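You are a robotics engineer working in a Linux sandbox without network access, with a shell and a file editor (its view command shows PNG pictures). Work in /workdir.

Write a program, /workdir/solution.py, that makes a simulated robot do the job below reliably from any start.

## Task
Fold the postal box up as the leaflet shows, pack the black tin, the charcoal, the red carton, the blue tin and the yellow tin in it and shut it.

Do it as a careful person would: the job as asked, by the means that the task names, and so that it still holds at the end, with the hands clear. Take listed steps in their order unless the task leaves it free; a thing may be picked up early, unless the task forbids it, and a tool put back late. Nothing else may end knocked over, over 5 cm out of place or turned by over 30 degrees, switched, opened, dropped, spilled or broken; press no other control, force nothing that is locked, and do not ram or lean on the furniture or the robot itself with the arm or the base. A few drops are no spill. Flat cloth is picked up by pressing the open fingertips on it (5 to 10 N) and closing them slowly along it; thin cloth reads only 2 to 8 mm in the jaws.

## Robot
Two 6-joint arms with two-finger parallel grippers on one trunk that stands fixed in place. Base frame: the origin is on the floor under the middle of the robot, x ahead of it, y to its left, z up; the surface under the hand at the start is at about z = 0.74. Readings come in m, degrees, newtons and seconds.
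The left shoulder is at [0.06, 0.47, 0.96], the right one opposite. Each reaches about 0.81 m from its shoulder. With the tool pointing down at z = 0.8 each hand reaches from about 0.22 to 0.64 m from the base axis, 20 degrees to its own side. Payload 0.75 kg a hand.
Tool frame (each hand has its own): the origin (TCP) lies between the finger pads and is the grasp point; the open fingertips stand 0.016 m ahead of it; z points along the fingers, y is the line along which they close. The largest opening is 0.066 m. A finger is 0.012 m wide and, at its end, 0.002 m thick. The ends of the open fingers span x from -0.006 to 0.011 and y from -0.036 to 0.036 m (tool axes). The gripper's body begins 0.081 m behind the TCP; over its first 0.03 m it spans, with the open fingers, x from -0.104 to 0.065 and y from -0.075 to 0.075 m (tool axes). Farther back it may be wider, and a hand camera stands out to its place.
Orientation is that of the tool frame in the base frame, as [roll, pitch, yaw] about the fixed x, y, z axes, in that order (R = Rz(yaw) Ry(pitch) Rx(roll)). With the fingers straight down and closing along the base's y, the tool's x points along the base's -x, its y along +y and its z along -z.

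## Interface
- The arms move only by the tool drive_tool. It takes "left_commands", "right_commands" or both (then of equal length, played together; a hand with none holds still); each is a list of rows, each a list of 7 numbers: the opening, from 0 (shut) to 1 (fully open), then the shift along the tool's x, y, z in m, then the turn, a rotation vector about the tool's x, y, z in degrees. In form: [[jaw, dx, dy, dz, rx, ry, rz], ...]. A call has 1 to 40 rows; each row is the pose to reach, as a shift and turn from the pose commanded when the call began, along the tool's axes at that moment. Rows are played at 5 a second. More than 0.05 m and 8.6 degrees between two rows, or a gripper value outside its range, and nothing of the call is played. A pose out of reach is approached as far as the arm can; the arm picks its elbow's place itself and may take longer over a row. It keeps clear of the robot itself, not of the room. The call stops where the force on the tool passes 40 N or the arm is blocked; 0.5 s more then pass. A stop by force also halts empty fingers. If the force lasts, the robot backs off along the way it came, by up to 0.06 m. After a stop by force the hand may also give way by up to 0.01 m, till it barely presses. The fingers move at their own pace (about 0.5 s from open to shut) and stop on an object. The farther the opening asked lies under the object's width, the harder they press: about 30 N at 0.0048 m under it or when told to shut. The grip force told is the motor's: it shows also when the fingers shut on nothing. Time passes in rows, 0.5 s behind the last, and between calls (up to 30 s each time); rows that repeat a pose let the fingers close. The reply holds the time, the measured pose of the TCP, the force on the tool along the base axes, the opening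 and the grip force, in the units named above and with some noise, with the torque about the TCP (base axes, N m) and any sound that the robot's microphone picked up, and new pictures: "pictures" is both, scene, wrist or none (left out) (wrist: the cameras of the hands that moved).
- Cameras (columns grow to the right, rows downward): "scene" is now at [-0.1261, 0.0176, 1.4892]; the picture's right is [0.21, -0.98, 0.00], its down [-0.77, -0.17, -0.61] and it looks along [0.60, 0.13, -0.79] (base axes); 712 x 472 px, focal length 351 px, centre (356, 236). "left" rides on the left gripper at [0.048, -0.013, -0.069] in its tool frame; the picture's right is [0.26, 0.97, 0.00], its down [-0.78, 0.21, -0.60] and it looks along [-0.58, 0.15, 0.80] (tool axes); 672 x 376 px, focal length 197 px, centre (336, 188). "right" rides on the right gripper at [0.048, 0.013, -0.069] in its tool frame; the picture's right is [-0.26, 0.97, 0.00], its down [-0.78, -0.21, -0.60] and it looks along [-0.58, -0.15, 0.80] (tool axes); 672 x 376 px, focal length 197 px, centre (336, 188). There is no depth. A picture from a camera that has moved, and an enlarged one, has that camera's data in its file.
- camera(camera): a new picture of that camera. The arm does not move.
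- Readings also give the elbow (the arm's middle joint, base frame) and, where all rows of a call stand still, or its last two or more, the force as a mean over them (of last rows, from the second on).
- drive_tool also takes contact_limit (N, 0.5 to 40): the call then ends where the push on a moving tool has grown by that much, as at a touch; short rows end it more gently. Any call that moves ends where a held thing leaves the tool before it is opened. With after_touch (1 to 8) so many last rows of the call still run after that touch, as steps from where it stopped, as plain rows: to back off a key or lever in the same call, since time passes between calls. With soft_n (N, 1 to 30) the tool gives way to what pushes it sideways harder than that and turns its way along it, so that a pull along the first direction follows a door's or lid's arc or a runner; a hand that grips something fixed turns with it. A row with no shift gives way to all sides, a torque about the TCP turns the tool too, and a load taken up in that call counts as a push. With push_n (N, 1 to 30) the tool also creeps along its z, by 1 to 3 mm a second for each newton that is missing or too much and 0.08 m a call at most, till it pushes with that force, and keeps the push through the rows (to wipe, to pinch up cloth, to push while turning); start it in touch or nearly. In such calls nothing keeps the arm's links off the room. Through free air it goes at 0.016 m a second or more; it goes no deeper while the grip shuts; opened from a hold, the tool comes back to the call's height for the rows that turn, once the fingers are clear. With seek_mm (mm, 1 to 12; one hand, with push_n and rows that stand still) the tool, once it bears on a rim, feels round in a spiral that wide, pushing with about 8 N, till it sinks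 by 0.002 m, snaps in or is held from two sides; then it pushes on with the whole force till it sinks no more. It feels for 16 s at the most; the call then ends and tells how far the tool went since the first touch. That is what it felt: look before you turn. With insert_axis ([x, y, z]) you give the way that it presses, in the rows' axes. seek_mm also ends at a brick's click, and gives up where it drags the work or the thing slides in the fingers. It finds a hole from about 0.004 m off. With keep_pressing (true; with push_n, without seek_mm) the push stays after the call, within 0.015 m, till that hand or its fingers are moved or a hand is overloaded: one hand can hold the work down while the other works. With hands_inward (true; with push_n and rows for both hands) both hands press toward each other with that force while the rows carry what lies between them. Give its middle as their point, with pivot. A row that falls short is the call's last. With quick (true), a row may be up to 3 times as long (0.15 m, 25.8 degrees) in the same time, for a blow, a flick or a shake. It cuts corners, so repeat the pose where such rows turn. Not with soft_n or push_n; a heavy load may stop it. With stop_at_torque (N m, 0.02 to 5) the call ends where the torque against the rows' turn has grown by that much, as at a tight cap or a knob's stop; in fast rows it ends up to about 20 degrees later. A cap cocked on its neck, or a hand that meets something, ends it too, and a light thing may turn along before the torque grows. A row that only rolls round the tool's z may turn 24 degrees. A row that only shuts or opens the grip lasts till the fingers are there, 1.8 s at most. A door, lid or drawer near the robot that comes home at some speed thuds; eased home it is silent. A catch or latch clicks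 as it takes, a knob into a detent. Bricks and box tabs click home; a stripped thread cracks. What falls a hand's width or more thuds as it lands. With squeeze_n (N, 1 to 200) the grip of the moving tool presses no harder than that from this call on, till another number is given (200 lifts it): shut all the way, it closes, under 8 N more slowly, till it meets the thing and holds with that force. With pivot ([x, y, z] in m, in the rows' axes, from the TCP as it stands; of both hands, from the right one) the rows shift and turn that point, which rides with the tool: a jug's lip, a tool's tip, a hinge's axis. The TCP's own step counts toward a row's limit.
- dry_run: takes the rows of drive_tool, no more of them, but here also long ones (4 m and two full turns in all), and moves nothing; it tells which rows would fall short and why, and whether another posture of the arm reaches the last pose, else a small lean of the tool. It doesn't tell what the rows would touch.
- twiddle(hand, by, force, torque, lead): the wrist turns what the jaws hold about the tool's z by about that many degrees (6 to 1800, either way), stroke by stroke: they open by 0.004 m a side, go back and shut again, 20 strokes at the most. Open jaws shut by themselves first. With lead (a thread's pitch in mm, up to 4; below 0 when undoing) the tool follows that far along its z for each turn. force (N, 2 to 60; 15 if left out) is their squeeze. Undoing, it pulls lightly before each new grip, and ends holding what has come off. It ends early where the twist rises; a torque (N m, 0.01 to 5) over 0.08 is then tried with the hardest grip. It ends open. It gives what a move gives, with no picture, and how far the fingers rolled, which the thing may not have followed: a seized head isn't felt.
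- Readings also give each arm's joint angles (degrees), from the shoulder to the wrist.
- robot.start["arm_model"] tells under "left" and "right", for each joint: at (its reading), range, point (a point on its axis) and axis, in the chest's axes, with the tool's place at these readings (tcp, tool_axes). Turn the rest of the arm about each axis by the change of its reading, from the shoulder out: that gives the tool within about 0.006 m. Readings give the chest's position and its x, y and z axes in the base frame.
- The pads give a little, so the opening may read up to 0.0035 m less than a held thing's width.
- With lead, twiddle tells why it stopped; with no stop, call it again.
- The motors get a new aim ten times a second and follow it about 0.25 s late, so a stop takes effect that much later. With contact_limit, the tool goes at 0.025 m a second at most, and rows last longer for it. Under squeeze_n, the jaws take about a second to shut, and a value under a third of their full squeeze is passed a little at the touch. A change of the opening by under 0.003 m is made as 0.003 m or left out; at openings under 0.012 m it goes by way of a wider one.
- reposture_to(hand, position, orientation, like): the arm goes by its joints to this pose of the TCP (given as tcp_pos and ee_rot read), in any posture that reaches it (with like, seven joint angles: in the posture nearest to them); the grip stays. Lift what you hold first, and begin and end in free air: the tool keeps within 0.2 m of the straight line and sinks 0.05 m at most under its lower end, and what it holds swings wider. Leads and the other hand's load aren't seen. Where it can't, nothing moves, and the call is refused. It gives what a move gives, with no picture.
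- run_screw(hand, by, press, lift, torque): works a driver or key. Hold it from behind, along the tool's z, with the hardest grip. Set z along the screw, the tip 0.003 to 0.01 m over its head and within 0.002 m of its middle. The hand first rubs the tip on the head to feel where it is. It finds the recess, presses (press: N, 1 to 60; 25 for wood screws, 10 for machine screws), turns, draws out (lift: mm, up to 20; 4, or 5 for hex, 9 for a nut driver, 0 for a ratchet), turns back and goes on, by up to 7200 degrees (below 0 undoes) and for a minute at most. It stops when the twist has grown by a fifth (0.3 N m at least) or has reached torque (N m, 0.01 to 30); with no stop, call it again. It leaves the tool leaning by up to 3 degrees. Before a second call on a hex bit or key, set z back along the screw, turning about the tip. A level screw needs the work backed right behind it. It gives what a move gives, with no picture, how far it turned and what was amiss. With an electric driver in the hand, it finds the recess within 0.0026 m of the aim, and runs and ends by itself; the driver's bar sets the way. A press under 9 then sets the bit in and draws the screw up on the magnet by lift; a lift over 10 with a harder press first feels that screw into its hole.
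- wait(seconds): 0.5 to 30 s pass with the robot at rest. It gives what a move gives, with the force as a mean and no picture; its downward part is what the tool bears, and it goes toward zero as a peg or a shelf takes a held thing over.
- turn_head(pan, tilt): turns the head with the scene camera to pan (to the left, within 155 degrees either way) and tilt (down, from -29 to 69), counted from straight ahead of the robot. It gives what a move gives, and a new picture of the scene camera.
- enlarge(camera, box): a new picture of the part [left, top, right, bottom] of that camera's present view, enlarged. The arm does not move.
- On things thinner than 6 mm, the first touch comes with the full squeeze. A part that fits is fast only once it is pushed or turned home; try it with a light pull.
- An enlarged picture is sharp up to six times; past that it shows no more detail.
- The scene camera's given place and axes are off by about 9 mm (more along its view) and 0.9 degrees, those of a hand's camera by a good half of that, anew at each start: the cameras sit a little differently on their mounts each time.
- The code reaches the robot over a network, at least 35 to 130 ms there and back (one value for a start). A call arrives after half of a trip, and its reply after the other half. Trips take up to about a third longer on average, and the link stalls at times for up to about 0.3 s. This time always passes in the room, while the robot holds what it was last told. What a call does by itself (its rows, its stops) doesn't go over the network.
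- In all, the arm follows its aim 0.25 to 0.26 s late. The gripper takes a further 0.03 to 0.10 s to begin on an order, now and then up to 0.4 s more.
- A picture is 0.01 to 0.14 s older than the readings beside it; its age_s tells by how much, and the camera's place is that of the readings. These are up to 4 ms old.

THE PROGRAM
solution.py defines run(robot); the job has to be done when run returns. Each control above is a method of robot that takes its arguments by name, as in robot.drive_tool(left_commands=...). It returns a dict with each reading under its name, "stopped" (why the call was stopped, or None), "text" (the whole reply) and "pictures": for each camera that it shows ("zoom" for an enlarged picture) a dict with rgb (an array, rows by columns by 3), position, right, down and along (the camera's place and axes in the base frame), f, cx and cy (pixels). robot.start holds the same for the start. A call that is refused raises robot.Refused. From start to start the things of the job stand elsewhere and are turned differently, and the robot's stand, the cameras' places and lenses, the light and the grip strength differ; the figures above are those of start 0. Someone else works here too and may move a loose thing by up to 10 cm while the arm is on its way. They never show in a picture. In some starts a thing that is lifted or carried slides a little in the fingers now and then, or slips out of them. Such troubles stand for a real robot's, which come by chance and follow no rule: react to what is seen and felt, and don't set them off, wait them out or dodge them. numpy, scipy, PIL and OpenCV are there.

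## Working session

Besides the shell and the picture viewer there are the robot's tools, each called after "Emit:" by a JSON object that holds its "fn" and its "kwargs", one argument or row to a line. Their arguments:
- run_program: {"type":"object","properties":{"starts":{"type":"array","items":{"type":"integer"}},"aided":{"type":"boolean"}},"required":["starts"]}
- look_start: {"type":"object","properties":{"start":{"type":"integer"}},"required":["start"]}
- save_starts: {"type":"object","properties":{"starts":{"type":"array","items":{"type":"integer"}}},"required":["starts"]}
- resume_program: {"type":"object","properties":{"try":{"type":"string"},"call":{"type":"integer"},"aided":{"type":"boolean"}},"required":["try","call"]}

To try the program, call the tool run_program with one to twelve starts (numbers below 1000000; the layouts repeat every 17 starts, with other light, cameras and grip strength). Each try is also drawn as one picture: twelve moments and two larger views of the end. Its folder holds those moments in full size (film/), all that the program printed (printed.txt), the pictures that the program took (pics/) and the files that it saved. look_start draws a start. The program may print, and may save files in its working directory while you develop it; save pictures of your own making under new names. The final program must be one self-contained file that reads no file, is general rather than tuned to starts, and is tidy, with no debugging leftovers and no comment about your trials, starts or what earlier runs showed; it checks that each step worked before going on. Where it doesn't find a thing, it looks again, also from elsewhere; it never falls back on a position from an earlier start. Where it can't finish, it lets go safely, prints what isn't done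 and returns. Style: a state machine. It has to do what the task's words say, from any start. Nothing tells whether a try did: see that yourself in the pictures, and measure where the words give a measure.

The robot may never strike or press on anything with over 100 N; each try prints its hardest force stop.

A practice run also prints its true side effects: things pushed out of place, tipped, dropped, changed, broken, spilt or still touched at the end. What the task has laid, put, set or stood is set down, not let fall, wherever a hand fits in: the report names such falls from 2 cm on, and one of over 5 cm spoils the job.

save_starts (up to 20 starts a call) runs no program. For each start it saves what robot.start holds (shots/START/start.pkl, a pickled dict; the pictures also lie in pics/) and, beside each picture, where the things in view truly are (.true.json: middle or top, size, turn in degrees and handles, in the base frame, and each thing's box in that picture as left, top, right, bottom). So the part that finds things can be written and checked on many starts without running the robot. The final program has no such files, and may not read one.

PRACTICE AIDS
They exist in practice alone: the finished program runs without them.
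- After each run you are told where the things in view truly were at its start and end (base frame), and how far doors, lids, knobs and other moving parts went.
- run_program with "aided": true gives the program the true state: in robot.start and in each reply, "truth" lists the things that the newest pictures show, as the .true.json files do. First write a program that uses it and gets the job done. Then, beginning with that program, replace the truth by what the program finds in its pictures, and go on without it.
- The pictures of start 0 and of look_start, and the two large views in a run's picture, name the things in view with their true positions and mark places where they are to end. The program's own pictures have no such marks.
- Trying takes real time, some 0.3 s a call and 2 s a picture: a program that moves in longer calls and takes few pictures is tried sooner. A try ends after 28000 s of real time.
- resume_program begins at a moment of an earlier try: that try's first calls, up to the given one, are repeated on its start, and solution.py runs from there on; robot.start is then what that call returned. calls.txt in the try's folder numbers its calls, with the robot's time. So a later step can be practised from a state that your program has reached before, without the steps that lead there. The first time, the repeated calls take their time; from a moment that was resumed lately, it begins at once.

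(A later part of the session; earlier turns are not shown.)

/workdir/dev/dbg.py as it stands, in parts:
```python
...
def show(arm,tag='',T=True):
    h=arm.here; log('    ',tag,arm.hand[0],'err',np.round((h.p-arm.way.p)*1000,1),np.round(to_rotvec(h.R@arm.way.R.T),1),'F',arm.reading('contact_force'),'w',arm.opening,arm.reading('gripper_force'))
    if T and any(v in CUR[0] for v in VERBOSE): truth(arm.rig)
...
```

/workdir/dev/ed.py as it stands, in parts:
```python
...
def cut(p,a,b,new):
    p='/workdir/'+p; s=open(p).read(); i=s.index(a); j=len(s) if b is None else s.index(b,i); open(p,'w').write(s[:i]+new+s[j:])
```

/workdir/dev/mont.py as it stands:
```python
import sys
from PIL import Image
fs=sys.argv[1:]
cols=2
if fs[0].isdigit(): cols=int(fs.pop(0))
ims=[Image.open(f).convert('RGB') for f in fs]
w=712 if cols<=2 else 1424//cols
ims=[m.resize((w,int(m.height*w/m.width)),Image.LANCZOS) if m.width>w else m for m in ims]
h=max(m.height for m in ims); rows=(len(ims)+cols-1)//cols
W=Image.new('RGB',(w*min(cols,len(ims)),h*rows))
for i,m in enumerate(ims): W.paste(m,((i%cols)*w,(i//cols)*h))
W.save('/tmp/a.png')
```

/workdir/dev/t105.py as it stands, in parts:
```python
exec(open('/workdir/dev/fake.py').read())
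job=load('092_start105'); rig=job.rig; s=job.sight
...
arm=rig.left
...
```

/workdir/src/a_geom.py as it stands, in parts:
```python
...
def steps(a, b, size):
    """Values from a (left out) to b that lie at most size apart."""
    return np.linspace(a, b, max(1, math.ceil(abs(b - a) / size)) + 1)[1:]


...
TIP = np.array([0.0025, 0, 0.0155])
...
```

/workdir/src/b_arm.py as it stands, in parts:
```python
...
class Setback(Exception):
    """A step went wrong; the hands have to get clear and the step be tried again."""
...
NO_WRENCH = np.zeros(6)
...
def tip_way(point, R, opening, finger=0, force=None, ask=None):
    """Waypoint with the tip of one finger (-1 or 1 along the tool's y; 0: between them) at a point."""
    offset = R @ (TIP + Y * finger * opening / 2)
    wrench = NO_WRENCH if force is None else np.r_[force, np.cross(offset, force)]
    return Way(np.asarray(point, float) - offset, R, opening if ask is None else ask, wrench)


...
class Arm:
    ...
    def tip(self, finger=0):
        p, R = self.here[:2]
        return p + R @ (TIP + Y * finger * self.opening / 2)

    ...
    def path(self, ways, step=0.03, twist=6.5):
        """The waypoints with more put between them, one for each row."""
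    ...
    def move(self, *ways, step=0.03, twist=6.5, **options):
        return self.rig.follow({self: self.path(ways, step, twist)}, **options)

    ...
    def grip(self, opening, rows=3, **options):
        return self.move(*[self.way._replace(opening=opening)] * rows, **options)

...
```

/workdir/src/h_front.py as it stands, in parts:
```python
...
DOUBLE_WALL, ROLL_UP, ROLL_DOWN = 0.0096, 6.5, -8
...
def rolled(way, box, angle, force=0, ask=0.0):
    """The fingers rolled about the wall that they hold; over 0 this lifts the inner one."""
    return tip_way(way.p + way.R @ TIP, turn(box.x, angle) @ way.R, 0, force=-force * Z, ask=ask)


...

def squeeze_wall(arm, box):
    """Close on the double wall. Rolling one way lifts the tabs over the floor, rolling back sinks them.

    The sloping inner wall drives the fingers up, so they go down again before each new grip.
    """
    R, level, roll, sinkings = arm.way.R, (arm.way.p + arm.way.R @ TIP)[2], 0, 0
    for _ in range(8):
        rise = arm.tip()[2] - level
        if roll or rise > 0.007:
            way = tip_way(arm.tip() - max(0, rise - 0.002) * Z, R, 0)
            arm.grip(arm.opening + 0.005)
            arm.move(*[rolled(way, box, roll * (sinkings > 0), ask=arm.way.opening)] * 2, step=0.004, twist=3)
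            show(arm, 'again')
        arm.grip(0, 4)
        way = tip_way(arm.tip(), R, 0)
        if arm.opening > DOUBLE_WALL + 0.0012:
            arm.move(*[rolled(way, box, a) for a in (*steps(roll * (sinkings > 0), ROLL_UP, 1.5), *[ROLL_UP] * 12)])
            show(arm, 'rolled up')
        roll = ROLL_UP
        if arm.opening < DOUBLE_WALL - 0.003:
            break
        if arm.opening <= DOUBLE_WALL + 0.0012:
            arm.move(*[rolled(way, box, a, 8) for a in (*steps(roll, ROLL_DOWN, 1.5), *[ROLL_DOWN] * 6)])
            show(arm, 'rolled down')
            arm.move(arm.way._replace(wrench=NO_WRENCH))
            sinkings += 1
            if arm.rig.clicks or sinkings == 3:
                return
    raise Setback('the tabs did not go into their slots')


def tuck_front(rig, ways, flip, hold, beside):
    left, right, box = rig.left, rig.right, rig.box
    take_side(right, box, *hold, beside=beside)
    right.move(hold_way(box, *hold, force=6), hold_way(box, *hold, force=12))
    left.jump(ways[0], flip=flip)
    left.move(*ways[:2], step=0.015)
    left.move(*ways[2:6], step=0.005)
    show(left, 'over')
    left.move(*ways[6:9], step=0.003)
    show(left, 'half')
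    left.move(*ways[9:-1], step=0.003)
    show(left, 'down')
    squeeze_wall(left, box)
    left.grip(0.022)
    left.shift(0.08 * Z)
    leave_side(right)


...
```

```bash
cd /workdir; cat src/b_arm.py
```

```text
# -------------------------------------------------------------------- arms

class Setback(Exception):
    """A step went wrong; the hands have to get clear and the step be tried again."""


# A waypoint: tool position and axes, opening to ask for, the wrench the tool is to exert,
# and whether it is meant to go in among the things on the table.
Way = namedtuple('Way', 'p R opening wrench picking', defaults=[False])
NO_WRENCH = np.zeros(6)
FLIPS = np.eye(3), turn(Z, 180)


def tool_axes(across, lean=0.0, pitch=0.0):
    """Fingers down and closing along `across`; the tips lean that way and pitch to its left."""
    y = unit(across)
    R = np.column_stack([np.cross(y, -Z), y, -Z])
    return turn(np.cross(y, Z), lean) @ turn(y, pitch) @ R


def tip_way(point, R, opening, finger=0, force=None, ask=None):
    """Waypoint with the tip of one finger (-1 or 1 along the tool's y; 0: between them) at a point."""
    offset = R @ (TIP + Y * finger * opening / 2)
    wrench = NO_WRENCH if force is None else np.r_[force, np.cross(offset, force)]
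    return Way(np.asarray(point, float) - offset, R, opening if ask is None else ask, wrench)


def outward(hand, p):
    return unit((p - SHOULDER[hand]) * (1, 1, 0))


def camera_axes(picture):
    return np.column_stack([picture['right'], picture['down'], picture['along']])


def shifted(way, d):
    return way._replace(p=way.p + d)


def between(a, b, n):
    """Waypoints at n even steps from one (left out) to another."""
    v = to_rotvec(a.R.T @ b.R)
    return [a._replace(p=a.p + t * (b.p - a.p), R=a.R @ from_rotvec(t * v), wrench=a.wrench + t * (b.wrench - a.wrench),
                       opening=a.opening + t * (b.opening - a.opening)) for t in np.arange(1, n + 1) / n]


class Arm:
    """One arm. Its soft joints trail their aim, so each aim is led by the expected lag.

    Waypoints are true poses; `errors` holds how the arm and its camera differ from their readings.
    They are given for a tool whose y axis may point either way along the closing line;
    `flip` tells which of the two the wrist really takes.
    """

    # Joint offsets (6), shift (3) and tilt (2) of the shoulder, stretch of the links, camera's turn (3) and shift (3).
    ERROR_SPREAD = np.array([0.6, 1, 1, 2, 3, 2, *[0.008] * 3, 0.4, 0.4, 0.012, *[0.4] * 3, *[0.006] * 3])

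    def __init__(self, rig, hand):
        self.rig, self.hand = rig, hand
        self.errors = np.zeros(len(self.ERROR_SPREAD))
        self.flip, self.grey = np.eye(3), GREY
        self.aim = self.read()
        self.load = np.zeros(6)
        self.way = Way(*self.aim, self.opening, NO_WRENCH)

    def reading(self, name):
        return self.rig.readings[self.hand + '_' + name]

    def read(self):
        return (np.array(self.reading('tcp_pos')),
                Rotation.from_euler('xyz', self.reading('ee_rot'), degrees=True).as_matrix())

    @property
    def other(self):
        return self.rig.left if self is self.rig.right else self.rig.right

    @property
    def opening(self):
        return self.reading('width')

    @property
    def joints(self):
        return inverse(self.hand, *self.read(), np.delete(self.reading('joint angles'), 2))

    def pose_at(self, q, errors=None):
        """Where the tool truly is when the joints read q."""
        e = self.errors if errors is None else errors
        p, R = forward(self.hand, q + e[:6])
        shoulder, tilt = SHOULDER[self.hand], turn(X, e[9]) @ turn(Y, e[10])
        wrist = shoulder + e[6:9] + tilt @ (p - R[:, 2] * HAND - shoulder) * (1 + e[11])
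        return wrist + tilt @ R[:, 2] * HAND, tilt @ R

    def joints_for(self, way, near=None, flip=None):
        """What the joints read when the tool is truly at the waypoint."""
        e, R = self.errors, way.R @ (self.flip if flip is None else flip)
        shoulder, tilt = SHOULDER[self.hand], turn(X, e[9]) @ turn(Y, e[10])
        wrist = way.p + way.R @ TIP - R @ (TIP + Z * HAND)
        wrist, R = shoulder + tilt.T @ (wrist - shoulder - e[6:9]) / (1 + e[11]), tilt.T @ R
        return inverse(self.hand, wrist + R[:, 2] * HAND, R, near) - e[:6]

    @property
    def here(self):
        """The measured pose as a waypoint."""
        p, R = self.pose_at(self.joints)
        return Way(p + R @ TIP - R @ self.flip @ TIP, R @ self.flip, self.way.opening, NO_WRENCH)

    def tip(self, finger=0):
        p, R = self.here[:2]
        return p + R @ (TIP + Y * finger * self.opening / 2)

    def camera_pose(self, q, picture, errors=None):
        """The true place and axes of the hand's camera for a picture that was taken at q."""
        e = self.errors if errors is None else errors
        (p0, R0), (p, R) = forward(self.hand, q), self.pose_at(q, e)
        return (p + R @ (R0.T @ (picture['position'] - p0) + e[15:18]),
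                R @ turn(X, e[12]) @ turn(Y, e[13]) @ turn(Z, e[14]) @ R0.T @ camera_axes(picture))

    def load_of(self, q, way):
        """How far the joints have to be aimed beyond q for the tool to exert the waypoint's wrench."""
        if not way.wrench.any():
            return np.zeros(6)
        return np.degrees(jacobian(self.hand, q).T @ way.wrench / JOINT_STIFFNESS)

    def strain(self, ways, flip, beside=None):
        """How near the waypoints come to the arm's limits, a straight wrist, the robot, the table and the other arm.

        Over 0 is too near. `beside` holds the other arm's body if that will not stay where it is now.
        """
        worst, q = -1e3, None
        beside = self.other.body(self.other.joints) if beside is None else beside
        for way in ways:
            last, q = q, self.joints_for(way, None, flip)
            last = q if last is None else last
            worst = max(worst, (JOINT_RANGE[:, 0] - q).max(), (q - JOINT_RANGE[:, 1]).max(),
                        np.abs(q - last)[[3, 5]].max() - 190, STRAIGHT_WRIST - least_bend(last, q))
            if worst > 0:
                break
            aim = q + self.load_of(q, way)
            p, R = forward(self.hand, q)
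            x, _, z = (p + HAND_POINTS @ R.T).T
            crowding = max(np.minimum(PLATE_EDGE - x, PLATE_TOP - z).max(), -self.rig.leeway(way, flip),
                           APART - cdist(self.body(q), beside).min())
            worst = max(worst, (JOINT_RANGE[:, 0] - aim).max(), (aim - JOINT_RANGE[:, 1]).max(), crowding * 1000)
            if worst > 0:
                break
        return worst

    def best_flip(self, ways, camera=None, beside=None):
        """The way round of the wrist for these waypoints; camera is the side for the hand's camera."""
        def cost(flip):
            side = 0 if camera is None else -25 * np.sign((ways[0].R @ flip)[:, 0] @ camera)
            roll = max(abs(self.joints_for(w, None, flip)[5]) for w in ways)
            return 1000 * (self.strain(ways, flip, beside) > 0) + 4 * side + roll
        return min(FLIPS, key=cost)

    def can(self, ways, beside=None):
        return any(self.strain(ways, flip, beside) <= 0 for flip in FLIPS)

    def first_that_fits(self, ways_for, options, beside=None):
        """The first of the options whose waypoints lie within the arm's reach."""
        for option in options:
            if self.can(ways_for(option), beside):
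                return option
        raise Setback(f'out of the {self.hand} arm\'s reach')

    def body_along(self, ways, flip):
        return np.vstack([self.body(self.joints_for(way, None, flip)) for way in ways])

    def body(self, q):
        """Points on the hand and the forearm."""
        p, R = self.pose_at(q)
        m = MIRROR[self.hand]
        elbow = SHOULDER[self.hand] + turn(Z, m * q[0]) @ turn(Y, q[1]) @ UPPER_ARM
        return np.vstack([p + HAND_POINTS @ R.T, np.linspace(p - HAND * R[:, 2], elbow, 8)])

    def clearance(self, q0, q1):
        """The least room that the hand has on the joints' straight way between two postures."""
        swept = np.vstack([self.body(q) for q in np.linspace(q0, q1, 14)])
        return min(self.rig.room(swept).min(), cdist(swept, self.other.body(self.other.joints)).min() - APART)

    def route(self, q0, q1):
        """Postures that lead from one to another, by way of higher ones where that gives more room."""
        def raised(q, h):
            p, R = self.pose_at(q)
            return self.joints_for(Way(p + h * (Z - 0.3 * outward(self.hand, p)), R, 0, NO_WRENCH), q, np.eye(3))

        def room(route):
            within = all(((JOINT_RANGE[:, 0] < q) & (q < JOINT_RANGE[:, 1])).all() for q in route[:-1])
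            return min(0.02, *(self.clearance(a, b) for a, b in zip([q0] + route, route))) if within else -1

        routes = [[q1]] + [r for h in (0.06, 0.12, 0.18) for r in
                           ([raised(q0, h), q1], [raised(q1, h), q1], [raised(q0, h), raised(q1, h), q1])]
        enough = min(0.02, self.clearance(q0, q0), self.clearance(q1, q1)) - 0.002
        return next((r for r in routes if room(r) >= enough), None) or max(routes, key=room)

    def reposture(self, q, halvings=3):
        p, R = forward(self.hand, q)
        try:
            self.rig.call('reposture_to', hand=self.hand, position=p.tolist(), like=np.insert(q, 2, 0).tolist(),
                          orientation=Rotation.from_matrix(R).as_euler('xyz', degrees=True).tolist())
            self.aim = p, R
        except Setback:
            if not halvings:
                raise
            self.reposture((self.joints + q) / 2, halvings - 1)
            self.reposture(q, halvings - 1)

    def jump(self, way, then=(), camera=None, flip=None):
        """Go by the joints to a waypoint in free air, in a planned posture or one that suits the waypoints after it."""
        if flip is None:
            flip = self.best_flip([way, *then], camera)
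            if self.strain([way, *then], flip) > 0:
                raise Setback(f'out of the {self.hand} arm\'s reach')
        for q in self.route(self.joints, self.joints_for(way, None, flip)):
            self.reposture(q)
        self.flip, self.load = flip, np.zeros(6)
        self.rig.trail = [paths for paths in self.rig.trail if self not in paths]
        self.way = way._replace(opening=self.way.opening, wrench=NO_WRENCH)

    def park(self):
        """Go to where the arm hides nothing from the head's camera."""
        way = tip_way(PARKING[self.hand], tool_axes(Y), OPEN)
        if np.linalg.norm(self.way.p - way.p) > 0.01:
            self.jump(way)

    def settle(self):
        """After a stop, take the pose that the arm has got to as its aim."""
        self.way, self.load = self.here, np.zeros(6)
        q = self.joints
        with suppress(Setback):
            self.reposture(q - joint_lag(self.hand, q)[0], 0)

    def let_go(self):
        """Set down what the fingers hold, open them and draw them back."""
        for move in (lambda: self.way.opening == 0 and self.opening > 0.014 and self.land(depth=0.1),
                     lambda: self.grip(min(OPEN, self.opening + 0.02), squeeze_n=200),
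                     lambda: self.shift(0.04 * Z - 0.04 * self.way.R[:, 2])):
            with suppress(Setback):
                self.settle()
                move()

    def path(self, ways, step=0.03, twist=6.5):
        """The waypoints with more put between them, one for each row."""
        out, a = [], self.way
        for b in ways:
            rows = max(1, np.linalg.norm(b.p - a.p) / step, np.linalg.norm(to_rotvec(a.R.T @ b.R)) / twist)
            out += between(a, b, math.ceil(rows))
            a = b
        return out

    def lead(self, path):
        """The aims that make the arm follow a path."""
        q = self.joints
        aim = inverse(self.hand, *self.aim, q) - self.load
        aims = []
        for way in path:
            goal = self.joints_for(way, q)
            sag, play = joint_lag(self.hand, goal)
            moving = np.clip(np.abs(goal - q) / 0.12, 0, 1)
            resting = np.clip(aim, goal - sag - play, goal - sag + play)
            aim = moving * (goal - sag + play * np.sign(goal - q)) + (1 - moving) * resting
            q = np.where(moving >= 1, goal, q)
            self.load = self.load_of(goal, way)
            aims.append((*forward(self.hand, aim + self.load), way.opening))
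        self.way = path[-1]
        return aims

    def move(self, *ways, step=0.03, twist=6.5, **options):
        return self.rig.follow({self: self.path(ways, step, twist)}, **options)

    def shift(self, d, **options):
        return self.move(shifted(self.way, d), **options)

    def grip(self, opening, rows=3, **options):
        return self.move(*[self.way._replace(opening=opening)] * rows, **options)

    def lower(self, way, **options):
        """Go down gently to a waypoint that should be free."""
        self.move(way, way, step=0.007, **options)
        if self.here.p[2] - way.p[2] > 0.0045:
            raise Setback(f'something is in the way under the {self.hand} hand')

    def land(self, finger=0, depth=0.03):
        """Lower the hand till a fingertip bears on something; returns where that tip is."""
        for _ in range(math.ceil(depth / 0.005)):
            before = self.tip(finger)[2]
            self.shift(-0.005 * Z, step=0.0025)
            if self.here.p[2] - self.way.p[2] > 0.003 and before - self.tip(finger)[2] < 0.0025:
                self.way = self.here
                return self.tip(finger)
        raise Setback('felt nothing under the finger')

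    def press(self, force, finger=0):
        """Bear on the work with the fingertip where it stands."""
        way = tip_way(self.tip(finger), self.here.R, self.opening, finger, force, self.way.opening)
        self.move(way._replace(wrench=way.wrench / 2), way)


class Rig:
    """The robot with its two arms and its latest readings."""

    def __init__(self, robot):
        self.robot, self.readings = robot, robot.start
        self.left, self.right = Arm(self, 'left'), Arm(self, 'right')
        self.box, self.table, self.goods = None, None, {}
        self.trail, self.clicks = [], 0

    def call(self, name, **arguments):
        try:
            reply = getattr(self.robot, name)(**arguments)
        except self.robot.Refused as refusal:
            raise Setback(f'{name} was refused: {refusal}')
        if 'left_tcp_pos' in reply:
            self.readings = reply
        self.clicks += sum(line.count('click') for line in reply['text'].splitlines() if 'heard' in line)
        self.note(name, reply)  # dev
        return reply

    def room(self, points):
        """How far each point is from the box, the things on the table and what stands behind them."""
        gap = points[:, 2] - TABLE - 0.03
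        if self.table is not None:
            gap = np.minimum(gap, self.table.gap(points))
        return gap if self.box is None else np.minimum(gap, self.box.distance(points))

    def level_under(self, good):
        """What a good at this place stands on: another good, the box's floor, the board or the table."""
        for other in self.goods.values():
            if other.name != good.name and self.box.holds(other) and other.distance(good(0, 0, 0.005)[None])[0] < 0.008:
                return other['z'] + other.height
        if self.box.holds(good):
            return TABLE + CARD
        return TABLE if self.table is not None and self.table.apart[Table.cells(good.centre)] > 0 else BOARD

    def gap(self, points, picking=False):
        """The least room between these points and the things on the table, the box left out."""
        low = points[points[:, 2] < TABLE + 0.06]
        goods = [good for good in self.goods.values() if len(low) and not picking and not self.box.holds(good)]
        return min([self.table.gap(points, picking).min()] + [good.distance(low).min() - 0.005 for good in goods])

    def leeway(self, way, flip):
        """The least room between a hand and the table with its things. Low fingertips need the table under them."""
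        fingers = FINGERS - np.sign(FINGERS) * Y * (OPEN - way.opening) / 2
        points = way.p + np.vstack([HAND_BODY, fingers]) @ (way.R @ flip).T
        least = points[:len(HAND_CORNERS), 2].min() - TABLE - 0.004
        if self.table is None:
            return least
        tips = way.p + np.array([TIP + Y * side * way.opening / 2 for side in (-1, 1)]) @ way.R.T
        return min(least, self.gap(points, way.picking),
                   np.maximum(tips[:, 0] - self.table.edge - 0.008, tips[:, 2] - TABLE - 0.0035).min())

    def rows_for(self, paths):
        """The arms' aims for their paths, equal in number and no farther apart than rows may be."""
        n = max(len(path) for path in paths.values())
        aims = {arm: [arm.aim] + arm.lead(path + path[-1:] * (n - len(path))) for arm, path in paths.items()}
        rows = {arm: [] for arm in paths}
        for k in range(n):
            moves = {arm: (a[k + 1][0] - a[k][0], to_rotvec(a[k][1].T @ a[k + 1][1])) for arm, a in aims.items()}
            parts = max(1, *(math.ceil(max(np.linalg.norm(d) / 0.049, np.linalg.norm(v) / 8.4))
                             for d, v in moves.values()))
            for arm, (d, v) in moves.items():
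                p, R = aims[arm][k][:2]
                rows[arm] += [(p + d * i / parts, R @ from_rotvec(v * i / parts), aims[arm][k + 1][2])
                              for i in range(1, parts + 1)]
        return rows

    def follow(self, paths, carrying=False, **options):
        """Play the arms' paths together. Card that comes and goes between the fingers does not end them."""
        self.trail.append({arm: [arm.way, *path] for arm, path in paths.items()})
        rows, reply = self.rows_for(paths), None
        while any(rows.values()):
            commands = {}
            for arm, ahead in rows.items():
                p0, R0 = arm.aim
                commands[arm.hand + '_commands'] = [
                    [float(np.clip(w / OPEN, 0, 1)), *(R0.T @ (p - p0)).tolist(), *to_rotvec(R0.T @ R).tolist()]
                    for p, R, w in ahead[:40]]
            reply = self.call('drive_tool', **commands, **options)
            stop, played = reply['stopped'] or '', 40
            if stop and (carrying or 'left the tool' not in stop) or 'out of reach' in reply['text']:
                raise Setback(stop or 'a hand fell short of its path')
            if stop:
                played = int(re.search(r'row (\d+)', stop)[1])
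            for arm, ahead in rows.items():
                arm.aim = ahead[:played][-1][:2]
                if stop:
                    arm.reposture(inverse(arm.hand, *arm.aim, arm.joints), 0)
            rows = {arm: ahead[played:] for arm, ahead in rows.items()}
        return reply

    def back_out(self):
        """Take the hands back the way they came, which also sets down and lets go of what they hold."""
        trail, arms = self.trail, (self.left, self.right)
        for arm in arms:
            arm.settle()
        for paths in trail[-1:]:
            for arm, path in paths.items():
                del path[1 + min(range(len(path)), key=lambda k: np.linalg.norm(path[k].p - arm.way.p)):]
        try:
            for paths in trail[::-1]:
                backward = {arm: [way._replace(wrench=NO_WRENCH) for way in path[::-1]] for arm, path in paths.items()}
                self.follow(backward, squeeze_n=200)
        except Setback:
            for arm in arms:
                arm.let_go()
        self.trail = []
```

```bash
cd /workdir; cat > /tmp/e1.py <<'EOF'
import sys; sys.path.insert(0,'/workdir/dev')
from ed import *
cut('src/h_front.py','def squeeze_wall(arm, box):','def tuck_front','''def squeeze_wall(arm, box):
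    """Close on the double wall. Rolling one way lifts the tabs over the floor, rolling back sinks them.

    The sloping inner wall drives the fingers up, so they go down again before each new grip.
    """
    R, level, sinkings = arm.way.R, (arm.way.p + arm.way.R @ TIP)[2], 0
    for again in range(10):
        rise, roll = arm.tip()[2] - level, ROLL_UP if sinkings else 0
        if again or rise > 0.007:
            way = tip_way(arm.tip() - max(0, rise - 0.002) * Z, R, 0)
            arm.grip(arm.opening + 0.005)
            arm.move(*[rolled(way, box, roll, ask=arm.way.opening)] * 2, step=0.004, twist=3)
            show(arm, 'again')
        arm.grip(0, 4)
        way = tip_way(arm.tip(), R, 0)
        if arm.opening > DOUBLE_WALL + 0.0012:
            arm.move(*[rolled(way, box, a) for a in (*steps(roll, ROLL_UP, 1.5), *[ROLL_UP] * 12)])
            show(arm, 'rolled up')
        if arm.opening < DOUBLE_WALL - 0.003:
            break
        if arm.opening <= DOUBLE_WALL + 0.0012:
            arm.move(*[rolled(way, box, a, 8) for a in (*steps(ROLL_UP, ROLL_DOWN, 1.5), *[ROLL_DOWN] * 6)])
            show(arm, 'rolled down')
            arm.move(arm.way._replace(wrench=NO_WRENCH))
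            sinkings += 1
            if arm.rig.clicks or sinkings == 3:
                return
    raise Setback('the tabs did not go into their slots')


''')
EOF
python3 /tmp/e1.py; cat dev/fake.py; cat dev/t105.py | head -40; ls runs/094_start118/pics | tail -12; grep -n "def steps" -A5 src/a_geom.py; grep -E "^3(3|4|5)[0-9]" runs/094_start118/calls.txt | cut -c1-100
```

```text
import glob,pickle,time,json,sys
from PIL import Image
for f in sorted(glob.glob('/workdir/src/*.py')): exec(compile(open(f).read(),f,'exec'))
_p=print
RESUME=''; exec(open('/workdir/dev/dbg.py').read()); print=_p
np.set_printoptions(precision=3, suppress=True, linewidth=200)
def load(run,tag='',i=-1):
    d=pickle.load(open(sorted(glob.glob(f'/workdir/runs/{run}*/ck_*{tag}*.pkl'))[i],'rb'))
    job=Job(_Start(None,d)); restore(job,d); return job
def loadpic(f):
    d=json.load(open(f[:-4]+'.json')); d['rgb']=np.array(Image.open(f).convert('RGB')); return d
def things(s,cam='scene'):
    T=json.load(open(f'/workdir/shots/{s}/pics/000_{cam}.true.json')); T=T['things'] if isinstance(T,dict) else T
    return {t['name']:t for t in T}
def fake_job(s):
    """a job at start s as after calibration, from the truth"""
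    d=pickle.load(open(sorted(glob.glob('/workdir/runs/069_start25/ck_*cal*.pkl'))[-1],'rb'))
    job=Job(_Start(None,d)); rig=job.rig; T=things(s); t=T['postal box']
    for a in (rig.left,rig.right): a.errors=np.zeros(18); a.errors[11]=-0.011
    rig.box=Box({'x':t['centre'][0],'y':t['centre'][1],'yaw':t['yaw']})
    p=loadpic(f'/workdir/shots/{s}/pics/000_scene.png'); w=View(p,table_colour(p)); w=fit_camera(w,w,rig.box,rig.box)
    for n in GOODS:
        for cam in ('scene','left','right'):
            if n in things(s,cam): t=things(s,cam)[n]; break
        rig.goods[n]=Good({'name':n,'x':t['centre'][0],'y':t['centre'][1],'z':BOARD,'yaw':t['yaw']+(90 if t['size'][0]>t['size'][1]+.005 else 0)})
    m=cv2.morphologyEx((w.smooth.max(axis=2)<75).astype(np.uint8),cv2.MORPH_CLOSE,np.ones((11,11),np.uint8)); m=cv2.dilate(m,np.ones((9,9),np.uint8))
    P=w.on_level(np.dstack(np.indices(m.shape)[::-1]),TABLE); by=np.mean([g['y'] for g in rig.goods.values()])
    w.smooth[(m>0)&(P[...,0]>0.4)&(P[...,0]<0.6)&(P[...,1]<by-0.085)&(P[...,1]>by-0.62)]=128; w.smooth=cv2.medianBlur(w.smooth,3)
    rig.table=Table(w,rig.box,rig.goods.values()); job.wide=w
    return job
UP={('side',1):84,('side',-1):84}; EARS={**UP,**{('ear',s,t):84 for s in (1,-1) for t in (1,-1)}}
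TRAY={**EARS,**TUCKED}; OPENBOX={**TRAY,'back':44,'lid':10,('wing',1):91,('wing',-1):91,'flap':65}
def fmap(title,fn,vals={},yaws=(160,180,200),xs=np.arange(0.34,0.481,0.02),ys=(-0.06,-0.10,-0.14,-0.18,-0.22,-0.26,-0.30)):
    print(title,' x=',xs.round(2),yaws); t0=time.time()
    for y in ys:
        row=[]
        for yaw in yaws:
            r=''
            for x in xs:
                try: k=fn(Box({'x':x,'y':y,'yaw':yaw,**vals})); r+=k if isinstance(k,str) else '#'
                except Setback as e: r+='.' if 'reach' in str(e) else '-'
            row.append(r)
        print('  y=%.2f'%y,'   '.join(row))
    print('  %.0f ms each'%((time.time()-t0)*1000/len(ys)/len(xs)/len(yaws)))
exec(open('/workdir/dev/fake.py').read())
job=load('092_start105'); rig=job.rig; s=job.sight
# 1: ear likeness
def zview(f): return View(loadpic(f),s.grey,*s.pose)
for f in ('runs/092_start105/pics/126_zoom.png','runs/091_start105/pics/124_zoom.png'):
    v=zview(f); b=rig.box.but({('ear',1,1):0}); b=fit_box([v],b,{'x':.02,'y':.02,'yaw':5},(20,14,9,6,4,3))[0]
    out=[]
    for a in (0,10,20,27,35):
        bb=b.but({('ear',1,1):a}); out.append((a,round(Likeness(v,bb)(bb)),round(v.agreement(bb),2)))
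    print(f,out)
# 2: hand pictures
arm=rig.left
p0=loadpic('runs/091_start105/pics/000_left.png')
st=pickle.load(open('shots/3/start.pkl','rb'))
def mount():
    pic=st['pictures']['left']; p=np.array(st['left_tcp_pos']); R=Rotation.from_euler('xyz',st['left_ee_rot'],degrees=True).as_matrix()
    return R.T@(pic['position']-p), R.T@camera_axes(pic)
mp,mR=mount()
def hview(f):
    pic=loadpic(f); R=camera_axes(pic)@mR.T; p=np.array(pic['position'])-R@mp
    q=inverse('left',p,R,None)
    return View(pic,arm.grey,*arm.camera_pose(q,pic)),q
g=rig.goods['charcoal']; print(g.centre,g['yaw'])
ims=[]
for n in (526,529,538,541):
    v,q=hview(f'runs/091_start105/pics/{n}_left.png'); v=v.looking_for(g.kind.colour)
    r=[fit_good(v,g.at(g(0,y))) for y in (0,.01,-.01)]
    print(n,q.round(),[(round(f,2),(g.local(x.centre)*1000).round(1),round(x['yaw']-g['yaw'])) for f,x in r])
    im=np.clip(v.rgb,0,255).astype(np.uint8).copy(); im[v.mask>0]//=2
    for gg,c in ((g,(255,255,255)),(r[0][1],(255,0,255))):
        for u in v.outline(gg,gg.edges(v.eye)): cv2.circle(im,tuple(np.round(u).astype(int)),1,c,-1)
    Image.fromarray(cv2.resize(im[:220,230:450],None,fx=1.6,fy=1.6)).save(f'/tmp/h{n}.png'); ims.append(f'/tmp/h{n}.png')
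import os; os.system('python3 dev/mont.py 4 '+' '.join(ims))
print('--- scene')
rig.box=Box({'x':.352,'y':-.047,'yaw':186,**OPENBOX})
v=zview('runs/091_start105/pics/522_zoom.png'); rig.box=s.read_box(Likeness(v,rig.box),rig.box,{}); print(rig.box.centre)
v=zview('runs/091_start105/pics/523_zoom.png')
for n in GOODS:
    f,gg=s.read_good(v,rig.goods[n],0.3); print(n,f,gg.centre,gg['yaw'],gg.values.get('fallen')); rig.goods[n]=gg
g=rig.goods['charcoal']
461_zoom.json
461_zoom.png
462_zoom.json
462_zoom.png
486_zoom.json
486_zoom.png
487_zoom.json
487_zoom.png
511_zoom.json
511_zoom.png
512_zoom.json
512_zoom.png
53:def steps(a, b, size):
54-    """Values from a (left out) to b that lie at most size apart."""
55-    return np.linspace(a, b, max(1, math.ceil(abs(b - a) / size)) + 1)[1:]
56-
57-
58-# -------------------------------------------------------------- kinematics
330 613.4 s drive_tool
331 617.4 s drive_tool
332 618.6 s drive_tool
333 619.9 s drive_tool
334 621.5 s drive_tool
335 622.3 s reposture_to
336 623.1 s reposture_to
337 623.9 s drive_tool
338 625.3 s drive_tool
339 626.7 s drive_tool
340 630.9 s drive_tool
341 632.7 s drive_tool
342 634.1 s drive_tool
343 635.7 s drive_tool
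344 639.9 s drive_tool
345 641.9 s drive_tool
346 643.5 s drive_tool
347 645.7 s drive_tool
348 651.2 s drive_tool
349 653.0 s drive_tool
350 654.3 s drive_tool
351 656.1 s drive_tool
352 658.3 s drive_tool
353 660.2 s reposture_to
354 662.5 s reposture_to
355 662.6 s enlarge
356 663.0 s enlarge
357 665.0 s reposture_to
358 667.0 s drive_tool
359 668.4 s drive_tool
```

```bash
cd /workdir; cat src/c_model.py; cat src/j_pack.py
```

```text
# ------------------------------------------------------- the box as a model
# The blank's frame: origin under the middle of its floor, x toward the near side, y toward the lid.

CARD = 0.003
HALF_X, HALF_Y, WALL = 0.0965, 0.0815, 0.0467
EAR_Y, LID_X, LID_Y, FLAP_Y, TOP_Y, INNER_Y = 0.078, 0.092, 0.1294, 0.281, -0.1296, -0.1362
TABS = 0.032, 0.073
NEAR, FAR, FRONT, BACK = 1, -1, -1, 1


class Panel:
    """A convex piece of the blank. Its outline begins and ends on the crease that it hangs on."""

    def __init__(self, parent, outline):
        self.parent = parent
        self.outline = np.column_stack([outline, np.zeros(len(outline))])
        middle = self.outline.mean(axis=0)
        self.sides = list(zip(self.outline, np.roll(self.outline, -1, axis=0)))
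        normals = [unit(np.cross(b - a, Z)) for a, b in self.sides]
        self.normals = np.array([n * np.sign(n @ (a - middle)) for n, a in zip(normals, self.outline)])
        self.pivot, self.axis = self.outline[0], np.cross(Z, self.normals[-1])

    def beyond(self, points):
        """How far each point lies outside the outline; below 0 inside."""
        return (points @ self.normals.T - (self.outline * self.normals).sum(axis=1)).max(axis=1)


def make_panels():
    def both(*half):
        return [*half, *[(-x, y) for x, y in reversed(half)]]

    panels = {
        'floor': Panel(None, both((HALF_X, -HALF_Y), (HALF_X, HALF_Y))),
        'front': Panel('floor', both((0.0962, -HALF_Y), (0.0962, TOP_Y))),
        'top': Panel('front', both((0.0925, TOP_Y), (0.0925, INNER_Y))),
        'inner': Panel('top', both((0.0923, INNER_Y), (0.0898, -0.1803))),
        'back': Panel('floor', both((0.0955, HALF_Y), (0.0955, LID_Y))),
        'lid': Panel('back', both((LID_X, LID_Y), (LID_X, FLAP_Y))),
        'flap': Panel('lid', both((0.0868, FLAP_Y), (0.0753, 0.3208))),
    }
    for s in (NEAR, FAR):
        def half(*points):
            return [(s * x, y) for x, y in points]
        rim = HALF_X + WALL
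        panels['side', s] = Panel('floor', half((HALF_X, -EAR_Y), (rim, -EAR_Y), (rim, EAR_Y), (HALF_X, EAR_Y)))
        for t, end in ((FRONT, 0.1366), (BACK, 0.1326)):
            panels['ear', s, t] = Panel(('side', s), half(
                (0.0988, t * EAR_Y), (0.0988, t * end), (0.1312, t * end), (0.1413, t * (end - 0.0196)),
                (0.1413, t * EAR_Y)))
        panels['wing', s] = Panel('lid', half(
            (LID_X, 0.135), (0.0995, 0.1365), (0.1065, 0.1415), (0.1149, 0.150), (0.123, 0.1625), (0.1312, 0.1785),
            (0.1312, 0.2592), (LID_X, 0.2744)))
    return panels


PANELS = make_panels()


def make_rims(spacing=0.005):
    """Points along each panel's outline: place, outward normal, and the crease it lies on, if any."""
    rims = {}
    for name, panel in PANELS.items():
        rim = []
        for k, ((a, b), normal) in enumerate(zip(panel.sides, panel.normals)):
            crease = name if k == len(panel.sides) - 1 and panel.parent else None
            for other, child in PANELS.items():
                if child.parent == name and child.normals[-1] @ normal < -0.999:
                    crease = other
            n = max(1, round(np.linalg.norm(b - a) / spacing))
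            rim += [(a + (b - a) * (i + 0.5) / n, normal, crease) for i in range(n)]
        rims[name] = [r for r in rim if not (name == 'inner' and TABS[0] < abs(r[0][0]) < TABS[1] and r[2] is None)]
    for s in (NEAR, FAR):
        for x in s * np.arange(TABS[0] + 0.006, TABS[1] - 0.005, spacing):
            rims['floor'] += [(np.array([x, -0.0766, 0]), Y, None), (np.array([x, -0.0722, 0]), -Y, None)]
    return {name: (np.array([r[0] for r in rim]), np.array([r[1] for r in rim]), [r[2] for r in rim])
            for name, rim in rims.items()}


RIMS = make_rims()


class Thing:
    """Something on the table, described by named values: its place, its turn and, for the box, its creases."""

    def __init__(self, values):
        self.values = v = {'z': TABLE, 'roll': 0.0, **values}
        self.centre = np.array([v['x'], v['y'], v['z']])
        self.R = turn(Z, v['yaw']) @ turn(X, v['roll'])
        self.x, self.y = self.R[:, 0], self.R[:, 1]

    def __getitem__(self, name):
        return self.values[name]

    def __call__(self, x, y, z=0.0):
        return self.centre + self.R @ (x, y, z)

    def but(self, values):
        return type(self)({**self.values, **values})

    def local(self, points):
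        return (points - self.centre) @ self.R

    def frame(self, name):
        return self.R, self.centre

    def place(self, name, points):
        R, p = self.frame(name)
        return points @ R.T + p


class Box(Thing):
    """Where the blank lies and how far each of its creases is folded."""

    def __init__(self, values):
        super().__init__({**dict.fromkeys(PANELS, 0.0), **values})
        self.frames = {}

    def frame(self, name):
        """Turn and shift that take a panel's middle plane from the flat blank to the room."""
        if name not in self.frames:
            panel = PANELS[name]
            if panel.parent is None:
                self.frames[name] = self.R, self(0, 0, CARD / 2)
            else:
                R, p = self.frame(panel.parent)
                fold = turn(panel.axis, self[name])
                self.frames[name] = R @ fold, p + R @ (panel.pivot - fold @ panel.pivot)
        return self.frames[name]

    def on(self, name, x, y, z=0.0):
        """Where a point of the flat blank is now."""
        R, p = self.frame(name)
        return p + R @ (x, y, z)

    def holds(self, good):
        x, y, _ = self.local(good.centre)
        return abs(x) < HALF_X and abs(y) < HALF_Y

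    def pieces(self):
        return [self.place(name, panel.outline) for name, panel in PANELS.items()]

    def distance(self, points, names=PANELS):
        """Roughly how far each point is from the nearest of these panels."""
        gaps = []
        for name in names:
            panel, (R, p) = PANELS[name], self.frame(name)
            local = (points - p) @ R
            gaps.append(np.hypot(np.maximum(panel.beyond(local), 0), local[:, 2]))
        return np.min(gaps, axis=0) - CARD / 2

    def hides(self, points, eye, skip):
        """Which of the points lie behind a panel as seen from the eye."""
        hidden = np.zeros(len(points), bool)
        for name, panel in PANELS.items():
            if name != skip:
                R, p = self.frame(name)
                local, e = (points - p) @ R, (eye - p) @ R
                through = (local[:, 2] * e[2] < 0) & (np.abs(local[:, 2]) > 0.001)
                if through.any():
                    q = local[through]
                    hidden[through] |= panel.beyond(q + (e - q) * (q[:, 2] / (q[:, 2] - e[2]))[:, None]) < 0.002
        return hidden

    def edges(self, eye):
        """The points on the panels' outlines that are in view, on the face turned to the eye."""
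        found = {}
        for name, (points, normals, creases) in RIMS.items():
            R, p = self.frame(name)
            points = points + Z * CARD / 2 * np.sign((eye - p) @ R[:, 2])
            keep = np.array([c is None or abs(self[c]) > 40 for c in creases])
            keep &= ~self.hides(self.place(name, points), eye, name)
            if keep.any():
                found[name] = points[keep], normals[keep]
        return found


# Size across, along and up; place in the box; and the test that its colour passes.
Kind = namedtuple('Kind', 'size slot colour')
GOODS = {
    'black tin': Kind((0.046, 0.072, 0.020), (0.002, 0.030), lambda r, g, b: (r < 58) & (g < 1.1 * r) & (b > 0.55 * g)),
    'charcoal': Kind((0.030, 0.085, 0.020), (-0.055, 0.025), lambda r, g, b: (g > 1.12 * r) & (g > 1.1 * b)),
    'red carton': Kind((0.026, 0.078, 0.018), (0.055, 0.028), lambda r, g, b: (r > 1.75 * g) & (r > 40)),
    'blue tin': Kind((0.04, 0.04, 0.021), (-0.008, -0.039), lambda r, g, b: (b > 1.2 * r) & (b > 1.2 * g)),
    'yellow tin': Kind((0.04, 0.04, 0.021), (0.047, -0.039),
                       lambda r, g, b: (1.93 * g > b + r + 12) & (r > g) & (g > 1.42 * b)),
}
BOARD, TIN_BEVEL = 0.748, 0.002


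def black_or_glaring(r, g, b):
    return (g < 1.1 * r) & (b > 0.88 * g - 6)


class Good(Thing):
    """One of the things to be packed; its y axis runs along it."""

    def __init__(self, values):
        super().__init__(values)
        self.name = values['name']
        self.kind, self.fallen = GOODS[self.name], values.get('fallen', False)
        self.width, self.length, self.height = self.kind.size[::-1] if self.fallen else self.kind.size
        self.round, self.tin = self.width == self.length, self.name.endswith('tin')

    def postures(self):
        """A carton that has fallen may lie on its side."""
        return [self] if self.tin else [self.but({'fallen': fallen}) for fallen in (False, True)]

    def at(self, point):
        return self.but(dict(zip('xyz', point)))

    def rim(self):
        """Points round its foot, and the outward normals there."""
        if self.round:
            normals = np.array([turn(Z, a) @ X for a in range(0, 360, 10)])
            return normals * self.width / 2, normals
        half = np.array([self.width, self.length, 0]) / 2
        rim = [((n + t * np.cross(Z, n)) * half, n) for n in (X, Y, -X, -Y) for t in np.linspace(-0.85, 0.85, 10)]
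        return np.array(rim).transpose(1, 0, 2)

    def pieces(self):
        """What shows of it in its own colour. The black tin's wall mirrors the ground, so its lid has to do."""
        foot = self.rim()[0] if self.round else np.array([(x * self.width / 2, y * self.length / 2, 0)
                                                          for x in (-1, 1) for y in (-1, 1)])
        top = foot + self.height * Z
        return [self.place(self.name, top if self.tin and not self.round else np.vstack([foot, top]))]

    def edges(self, eye):
        """Its outline against what lies round it."""
        points, normals = self.rim()
        facing = normals @ unit(self.local(eye) * (1, 1, 0))
        if self.tin:
            points, normals, facing = (values[facing < 0.3] for values in (points, normals, facing))
            points = points - (not self.round) * TIN_BEVEL * (normals + Z)
        return {self.name: (points + np.outer((facing < 0) | self.tin, self.height * Z), normals)}

    def distance(self, points):
        x, y, z = self.local(points).T
        beside = (np.hypot(x, y) - self.width / 2 if self.round else
                  np.maximum(np.abs(x) - self.width / 2, np.abs(y) - self.length / 2))
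        return np.maximum(beside, z - self.height)


# ------------------------------------------------------------------- packing
# The left hand grips each good across its width and sets it down in its place, where the wings and the flap pass it.

CARRY_LEVEL = TABLE + 0.066
RELEASE = 0.006
WALLS = [name for name in PANELS if name != 'floor']
SLOT_SHIFTS = [(x, y) for x in (0, -0.002, 0.002, -0.004, 0.004, -0.007, 0.007) for y in (0, -0.004)]
SPARE_SLOTS = [(x, y, CARD) for x in np.arange(-0.06, 0.061, 0.012) for y in np.arange(-0.04, 0.033, 0.012)]
LEANS = 0, -6, -12, -17, 8
ROUND_GRIPS = (0, 0), (8, 0), (14, 0), (19, 0)
LONG_GRIPS = (0, 0), (10, 0), (20, 0), (26, 0.006), (30, 0.01), (30, 0.018), (35, 0.01), (25, 0.024), (35, 0.02)

# How the hand stands at a good: pitched along it, off its middle, leaning across it, and open wider by the gap.
Grip = namedtuple('Grip', 'good flip pitch offset lean gap')


@cache
def hand_wires(opening):
    """Points close together on the edges of the fingers and of the hand, in the tool's frame."""
    h = np.arange(0, 0.09, 0.003)
    fingers = [TIP + np.column_stack([a * (0.006 + 0.3 * h), b * (opening / 2 + thick), -h])
               for a in (-1, 1) for b in (-1, 1) for thick in (0.09 * h, np.minimum(0.002 + 0.47 * h, 0.037))]
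    return np.vstack(fingers + [np.linspace(p, (0, 0, -0.085), 24) for p in HAND_BODY[:len(HAND_CORNERS) + 2]])


def grip_ways(grip):
    """The open fingers over a good and round it. A good held off its middle may swing down, so it goes higher."""
    good = grip.good
    opening = min(OPEN, good.width + grip.gap)
    height = 0.003 + 0.006 * sin(grip.pitch) + 0.4 * opening * abs(sin(grip.lean))
    low = tip_way(good(0, -grip.offset, height), tool_axes(good.x, grip.lean, grip.pitch), opening)
    low = low._replace(picking=True)
    return [shifted(low, (max(0.02, CARRY_LEVEL - good['z']) + 1.4 * grip.offset) * Z), low]


def hand_fits(grip, goods, box=None):
    """Whether there is room for the hand in this grip between these goods and the box's walls."""
    low = grip_ways(grip)[1]
    points = low.p + hand_wires(low.opening) @ (low.R @ grip.flip).T
    return (all(good.distance(points).min() > 0.0015 for good in goods)
            and (box is None or box.distance(points, WALLS).min() > 0.0015))


def clear_of_walls(box, good):
    """Whether a good lies in the box so that the wings and the flap can pass it."""
    x, y, _ = box.local(good.pieces()[0]).T
    return np.abs(x).max() < 0.086 and -0.068 < y.min() and y.max() < 0.078


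def carried(good, box, goal):
    """A good as it lies once the box, with what is in it, has been moved to the goal."""
    if not box.holds(good):
        return good
    return good.at(goal(*box.local(good.centre))).but({'yaw': good['yaw'] + goal['yaw'] - box['yaw']})


def grips_that_fit(arm, good, goods, box):
    yaws = (180, 200, 160, 220, 135, 250, 110) if good.round else 90 + (good['yaw'] - 90) % 180 + np.array([0, 180])
    for lean, (pitch, offset), flip in itertools.product(LEANS, ROUND_GRIPS if good.round else LONG_GRIPS, FLIPS):
        grips = (Grip(good.but({'yaw': yaw}), flip, pitch, offset, lean, gap)
                 for gap in (0.02, 0.012, 0.006) if gap * abs(lean) < 0.21 for yaw in yaws)
        yield from itertools.islice((grip for grip in grips if arm.strain(grip_ways(grip)[::-1], flip) <= 0
                                     and hand_fits(grip, goods, box)), 1)


def ways_to_take(rig, good, others):
    """The grips that pick a good up. At need the box has to move off, or the fingers wedge other goods aside."""
    walls = rig.box if rig.box.holds(good) else None
    tops = [other.at(other.centre - 0.014 * Z) for other in others]
    for goods, box in (others, rig.box), (others, walls), (tops, walls):
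        if takes := list(grips_that_fit(rig.left, good, goods, box)):
            return takes
    return []


def spots_for(box, good, inside, points):
    """The good set down at those of these points of the box where it has room, each with what speaks against it."""
    for point, heading in itertools.product(points, (0, 15, 30, -15, -30) if good.round else (0,)):
        spot = good.at(box(*point)).but({'yaw': box['yaw'] + heading})
        rim = spot.place(spot.name, spot.rim()[0] + 0.005 * Z)
        if clear_of_walls(box, spot) and all(other.distance(rim).min() > 0.002 for other in inside):
            yield np.abs(np.subtract(point[:2], good.kind.slot)).sum() / 0.003 + abs(heading) / 15, spot


def ways_to_pack(rig, good):
    """Pairs of grips that take a good and set it down, the plainest first.

    If its own place in the box is blocked, it goes elsewhere on the floor or on top of another good.
    """
    box, others = rig.box, [other for other in rig.goods.values() if other is not good]
    inside, takes, pairs = [other for other in others if box.holds(other)], ways_to_take(rig, good, others), []
    own = [(*np.add(good.kind.slot, shift), CARD) for shift in SLOT_SHIFTS]
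    tops = [box.local(other(0, 0, other.height)) for other in inside if other['z'] < TABLE + 2 * CARD]
    for points in own, SPARE_SLOTS + tops:
        changes = sorted(((cost + abs(lean) / 10, spot, lean) for cost, spot in spots_for(box, good, inside, points)
                          for lean in (0, -3, -5, 3)), key=itemgetter(0))
        for take in takes:
            awkward = take.offset / 0.003 + take.pitch / 15 + abs(take.lean) / 6 + (0.02 - take.gap) / 0.005
            puts = ((awkward + cost, take, take._replace(good=spot, lean=take.lean + lean, gap=RELEASE))
                    for cost, spot, lean in changes)
            pairs += itertools.islice((pair for pair in puts if hand_fits(pair[2], inside, box)), 4)
        if pairs:
            break
    return [pair[1:] for pair in sorted(pairs, key=itemgetter(0))]


def plan_good(pairs, rig, box):
    for pair in pairs:
        take, put = (grip._replace(good=carried(grip.good, rig.box, box)) for grip in pair)
        (above, low), (over, down) = grip_ways(take), grip_ways(put)
        if (all(rig.left.strain(ways, take.flip) <= 0 for ways in ([down], [low], [above, *between(above, over, 6)]))
                and hand_fits(take, [], box)):
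            return take, put
    raise Setback('a place in the box is out of reach')


def reach_for(arm, take):
    above = grip_ways(take)[0]
    higher = shifted(above, 0.025 * Z)
    arm.jump(higher if arm.strain([higher], take.flip) <= 0 else above, flip=take.flip)
    arm.move(arm.way._replace(opening=above.opening), above, above, above, step=0.02)


def lies_ready(take, seen):
    """Whether a good, as the hand's camera shows it, lies so that the open fingers will pass round it."""
    across, along, _ = np.abs(take.good.local(seen.centre))
    turned = 0 if seen.round else abs(sin(seen['yaw'] - take.good['yaw']))
    return seen.fallen == take.good.fallen and across < 0.001 + 0.3 * take.gap and along < 0.006 and turned < 0.15


def grip_good(arm, take):
    good, low = take.good, grip_ways(take)[1]
    arm.lower(shifted(low, (good.height - 0.011) * Z))
    arm.lower(low)
    arm.grip(0, 5)
    show(arm, 'gripped')
    if not 0.014 < arm.opening < good.width + 0.008:
        raise Setback(f'the fingers missed the {good.name}')


def carry_good(arm, take, put):
    above, over = (grip_ways(grip)[0]._replace(opening=0) for grip in (take, put))
    with holding(arm):
        arm.move(above, over, over, over, step=0.02, carrying=True)
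    show(arm, 'over')


def lower_good(arm, put):
    """Lower a good till it rests on something; tells how far short of its place that is."""
    down = grip_ways(put)[1]._replace(opening=0)
    with holding(arm):
        for height in (0.034, 0.022, 0.011, -0.002):
            arm.move(*[shifted(down, height * Z)] * 2, step=0.006, carrying=True)
            if arm.here.p[2] - arm.way.p[2] > 0.0045:
                break
    show(arm, 'set')
    short = max(0, arm.here.p[2] - down.p[2] - 0.003)
    arm.move(shifted(down, short * Z))
    return short


def leave_good(arm, put):
    arm.grip(arm.opening + RELEASE + 0.002)
    arm.shift(0.02 * Z, step=0.007)
    arm.move(grip_ways(put)[0]._replace(opening=arm.way.opening))


@contextmanager
def holding(arm):
    """Watch over a carried thing. Once it has slipped out, the hand's way back is straight up."""
    held = arm.opening
    try:
        yield
    finally:
        if arm.opening < held - 0.004:
            rise = max(0, CARRY_LEVEL + 0.03 - arm.tip()[2])
            arm.rig.trail = [{arm: [shifted(arm.here, rise * Z), arm.here]}]
            raise Setback('it slipped from the fingers')
```

```bash
cd /workdir; python3 dev/mont.py 3 runs/094_start118/pics/{356,380,414,438,462,315}_zoom.png 2>&1 | tail -1; ls runs/094_start118/pics | grep png | tr '\n' ' '
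```

```text
FileNotFoundError: [Errno 2] No such file or directory: 'runs/094_start118/pics/356_zoom.png'
000_left.png 000_right.png 000_scene.png 003_scene.png 004_zoom.png 005_zoom.png 006_scene.png 007_zoom.png 008_right.png 011_right.png 015_right.png 018_right.png 022_right.png 025_right.png 029_right.png 032_right.png 036_right.png 039_right.png 043_right.png 046_right.png 050_right.png 053_right.png 057_right.png 059_zoom.png 060_zoom.png 061_left.png 065_left.png 069_left.png 072_left.png 076_left.png 079_left.png 083_left.png 086_left.png 090_left.png 093_left.png 097_left.png 100_left.png 103_left.png 106_zoom.png 107_scene.png 108_zoom.png 125_zoom.png 137_zoom.png 150_zoom.png 171_zoom.png 181_zoom.png 196_zoom.png 207_zoom.png 220_zoom.png 239_zoom.png 249_zoom.png 269_zoom.png 290_zoom.png 311_zoom.png 331_zoom.png 348_zoom.png 358_zoom.png 400_zoom.png 401_zoom.png 425_zoom.png 426_zoom.png 461_zoom.png 462_zoom.png 486_zoom.png 487_zoom.png 511_zoom.png 512_zoom.png 
```

```bash
cd /workdir; python3 dev/mont.py 2 runs/094_start118/pics/{358,400,425,461}_zoom.png 2>&1 | tail -1; cat dev/h1.py
```

```text
exec(open('/workdir/dev/fake.py').read())
def draw(view,box,k=1):
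    im=cv2.resize(view.rgb.clip(0,255).astype(np.uint8),None,fx=k,fy=k,interpolation=cv2.INTER_CUBIC)[:,:,::-1].copy()
    for u,v in view.outline(box,box.edges(view.eye)):
        if abs(u)<5000 and abs(v)<5000: cv2.circle(im,(int((u+0.5)*k*16-8),int((v+0.5)*k*16-8)),20,(0,0,255),-1,cv2.LINE_AA,4)
    return im
def sheet(ims,cols=2,path='/tmp/a.png'):
    h=max(i.shape[0] for i in ims); w=max(i.shape[1] for i in ims); rows=(len(ims)+cols-1)//cols; W=np.zeros((h*rows,w*cols,3),np.uint8)
    for i,m in enumerate(ims): W[i//cols*h:i//cols*h+m.shape[0],i%cols*w:i%cols*w+m.shape[1]]=m
    cv2.imwrite(path,W)
def desc(b): return f"{b.centre[:2].round(3)} {b['yaw']:.1f} "+' '.join(f"{short(n)}={b[n]:.0f}" for n in PANELS if abs(b[n])>1)
def why(arm,ways,flip,beside=None):
    q=None; out=[]
    beside = arm.other.body(arm.other.joints) if beside is None else beside
    for i,way in enumerate(ways):
        last,q=q,arm.joints_for(way,None,flip); aim=q+arm.load_of(q,way); p,R=forward(arm.hand,q); x,_,z=(p+HAND_POINTS@R.T).T
        d={'lo%d'%(JOINT_RANGE[:,0]-aim).argmax():(JOINT_RANGE[:,0]-aim).max(),'hi%d'%(aim-JOINT_RANGE[:,1]).argmax():(aim-JOINT_RANGE[:,1]).max(),'straight':STRAIGHT_WRIST-least_bend(q if last is None else last,q),
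           'jump':0 if last is None else np.abs(q-last)[[3,5]].max()-190,'plate':1000*np.minimum(PLATE_EDGE-x,PLATE_TOP-z).max(),'lee':-1000*arm.rig.leeway(way,flip),'apart':1000*(APART-cdist(arm.body(q),beside).min())}
        out+=[(k,round(v,1),i) for k,v in d.items() if v>0]
    best={}
    for k,v,i in out:
        if v>best.get(k,(0,))[0]: best[k]=(v,i)
    return ' '.join(f'{k}={v:.0f}@{i}' for k,(v,i) in best.items()) or 'ok'
```

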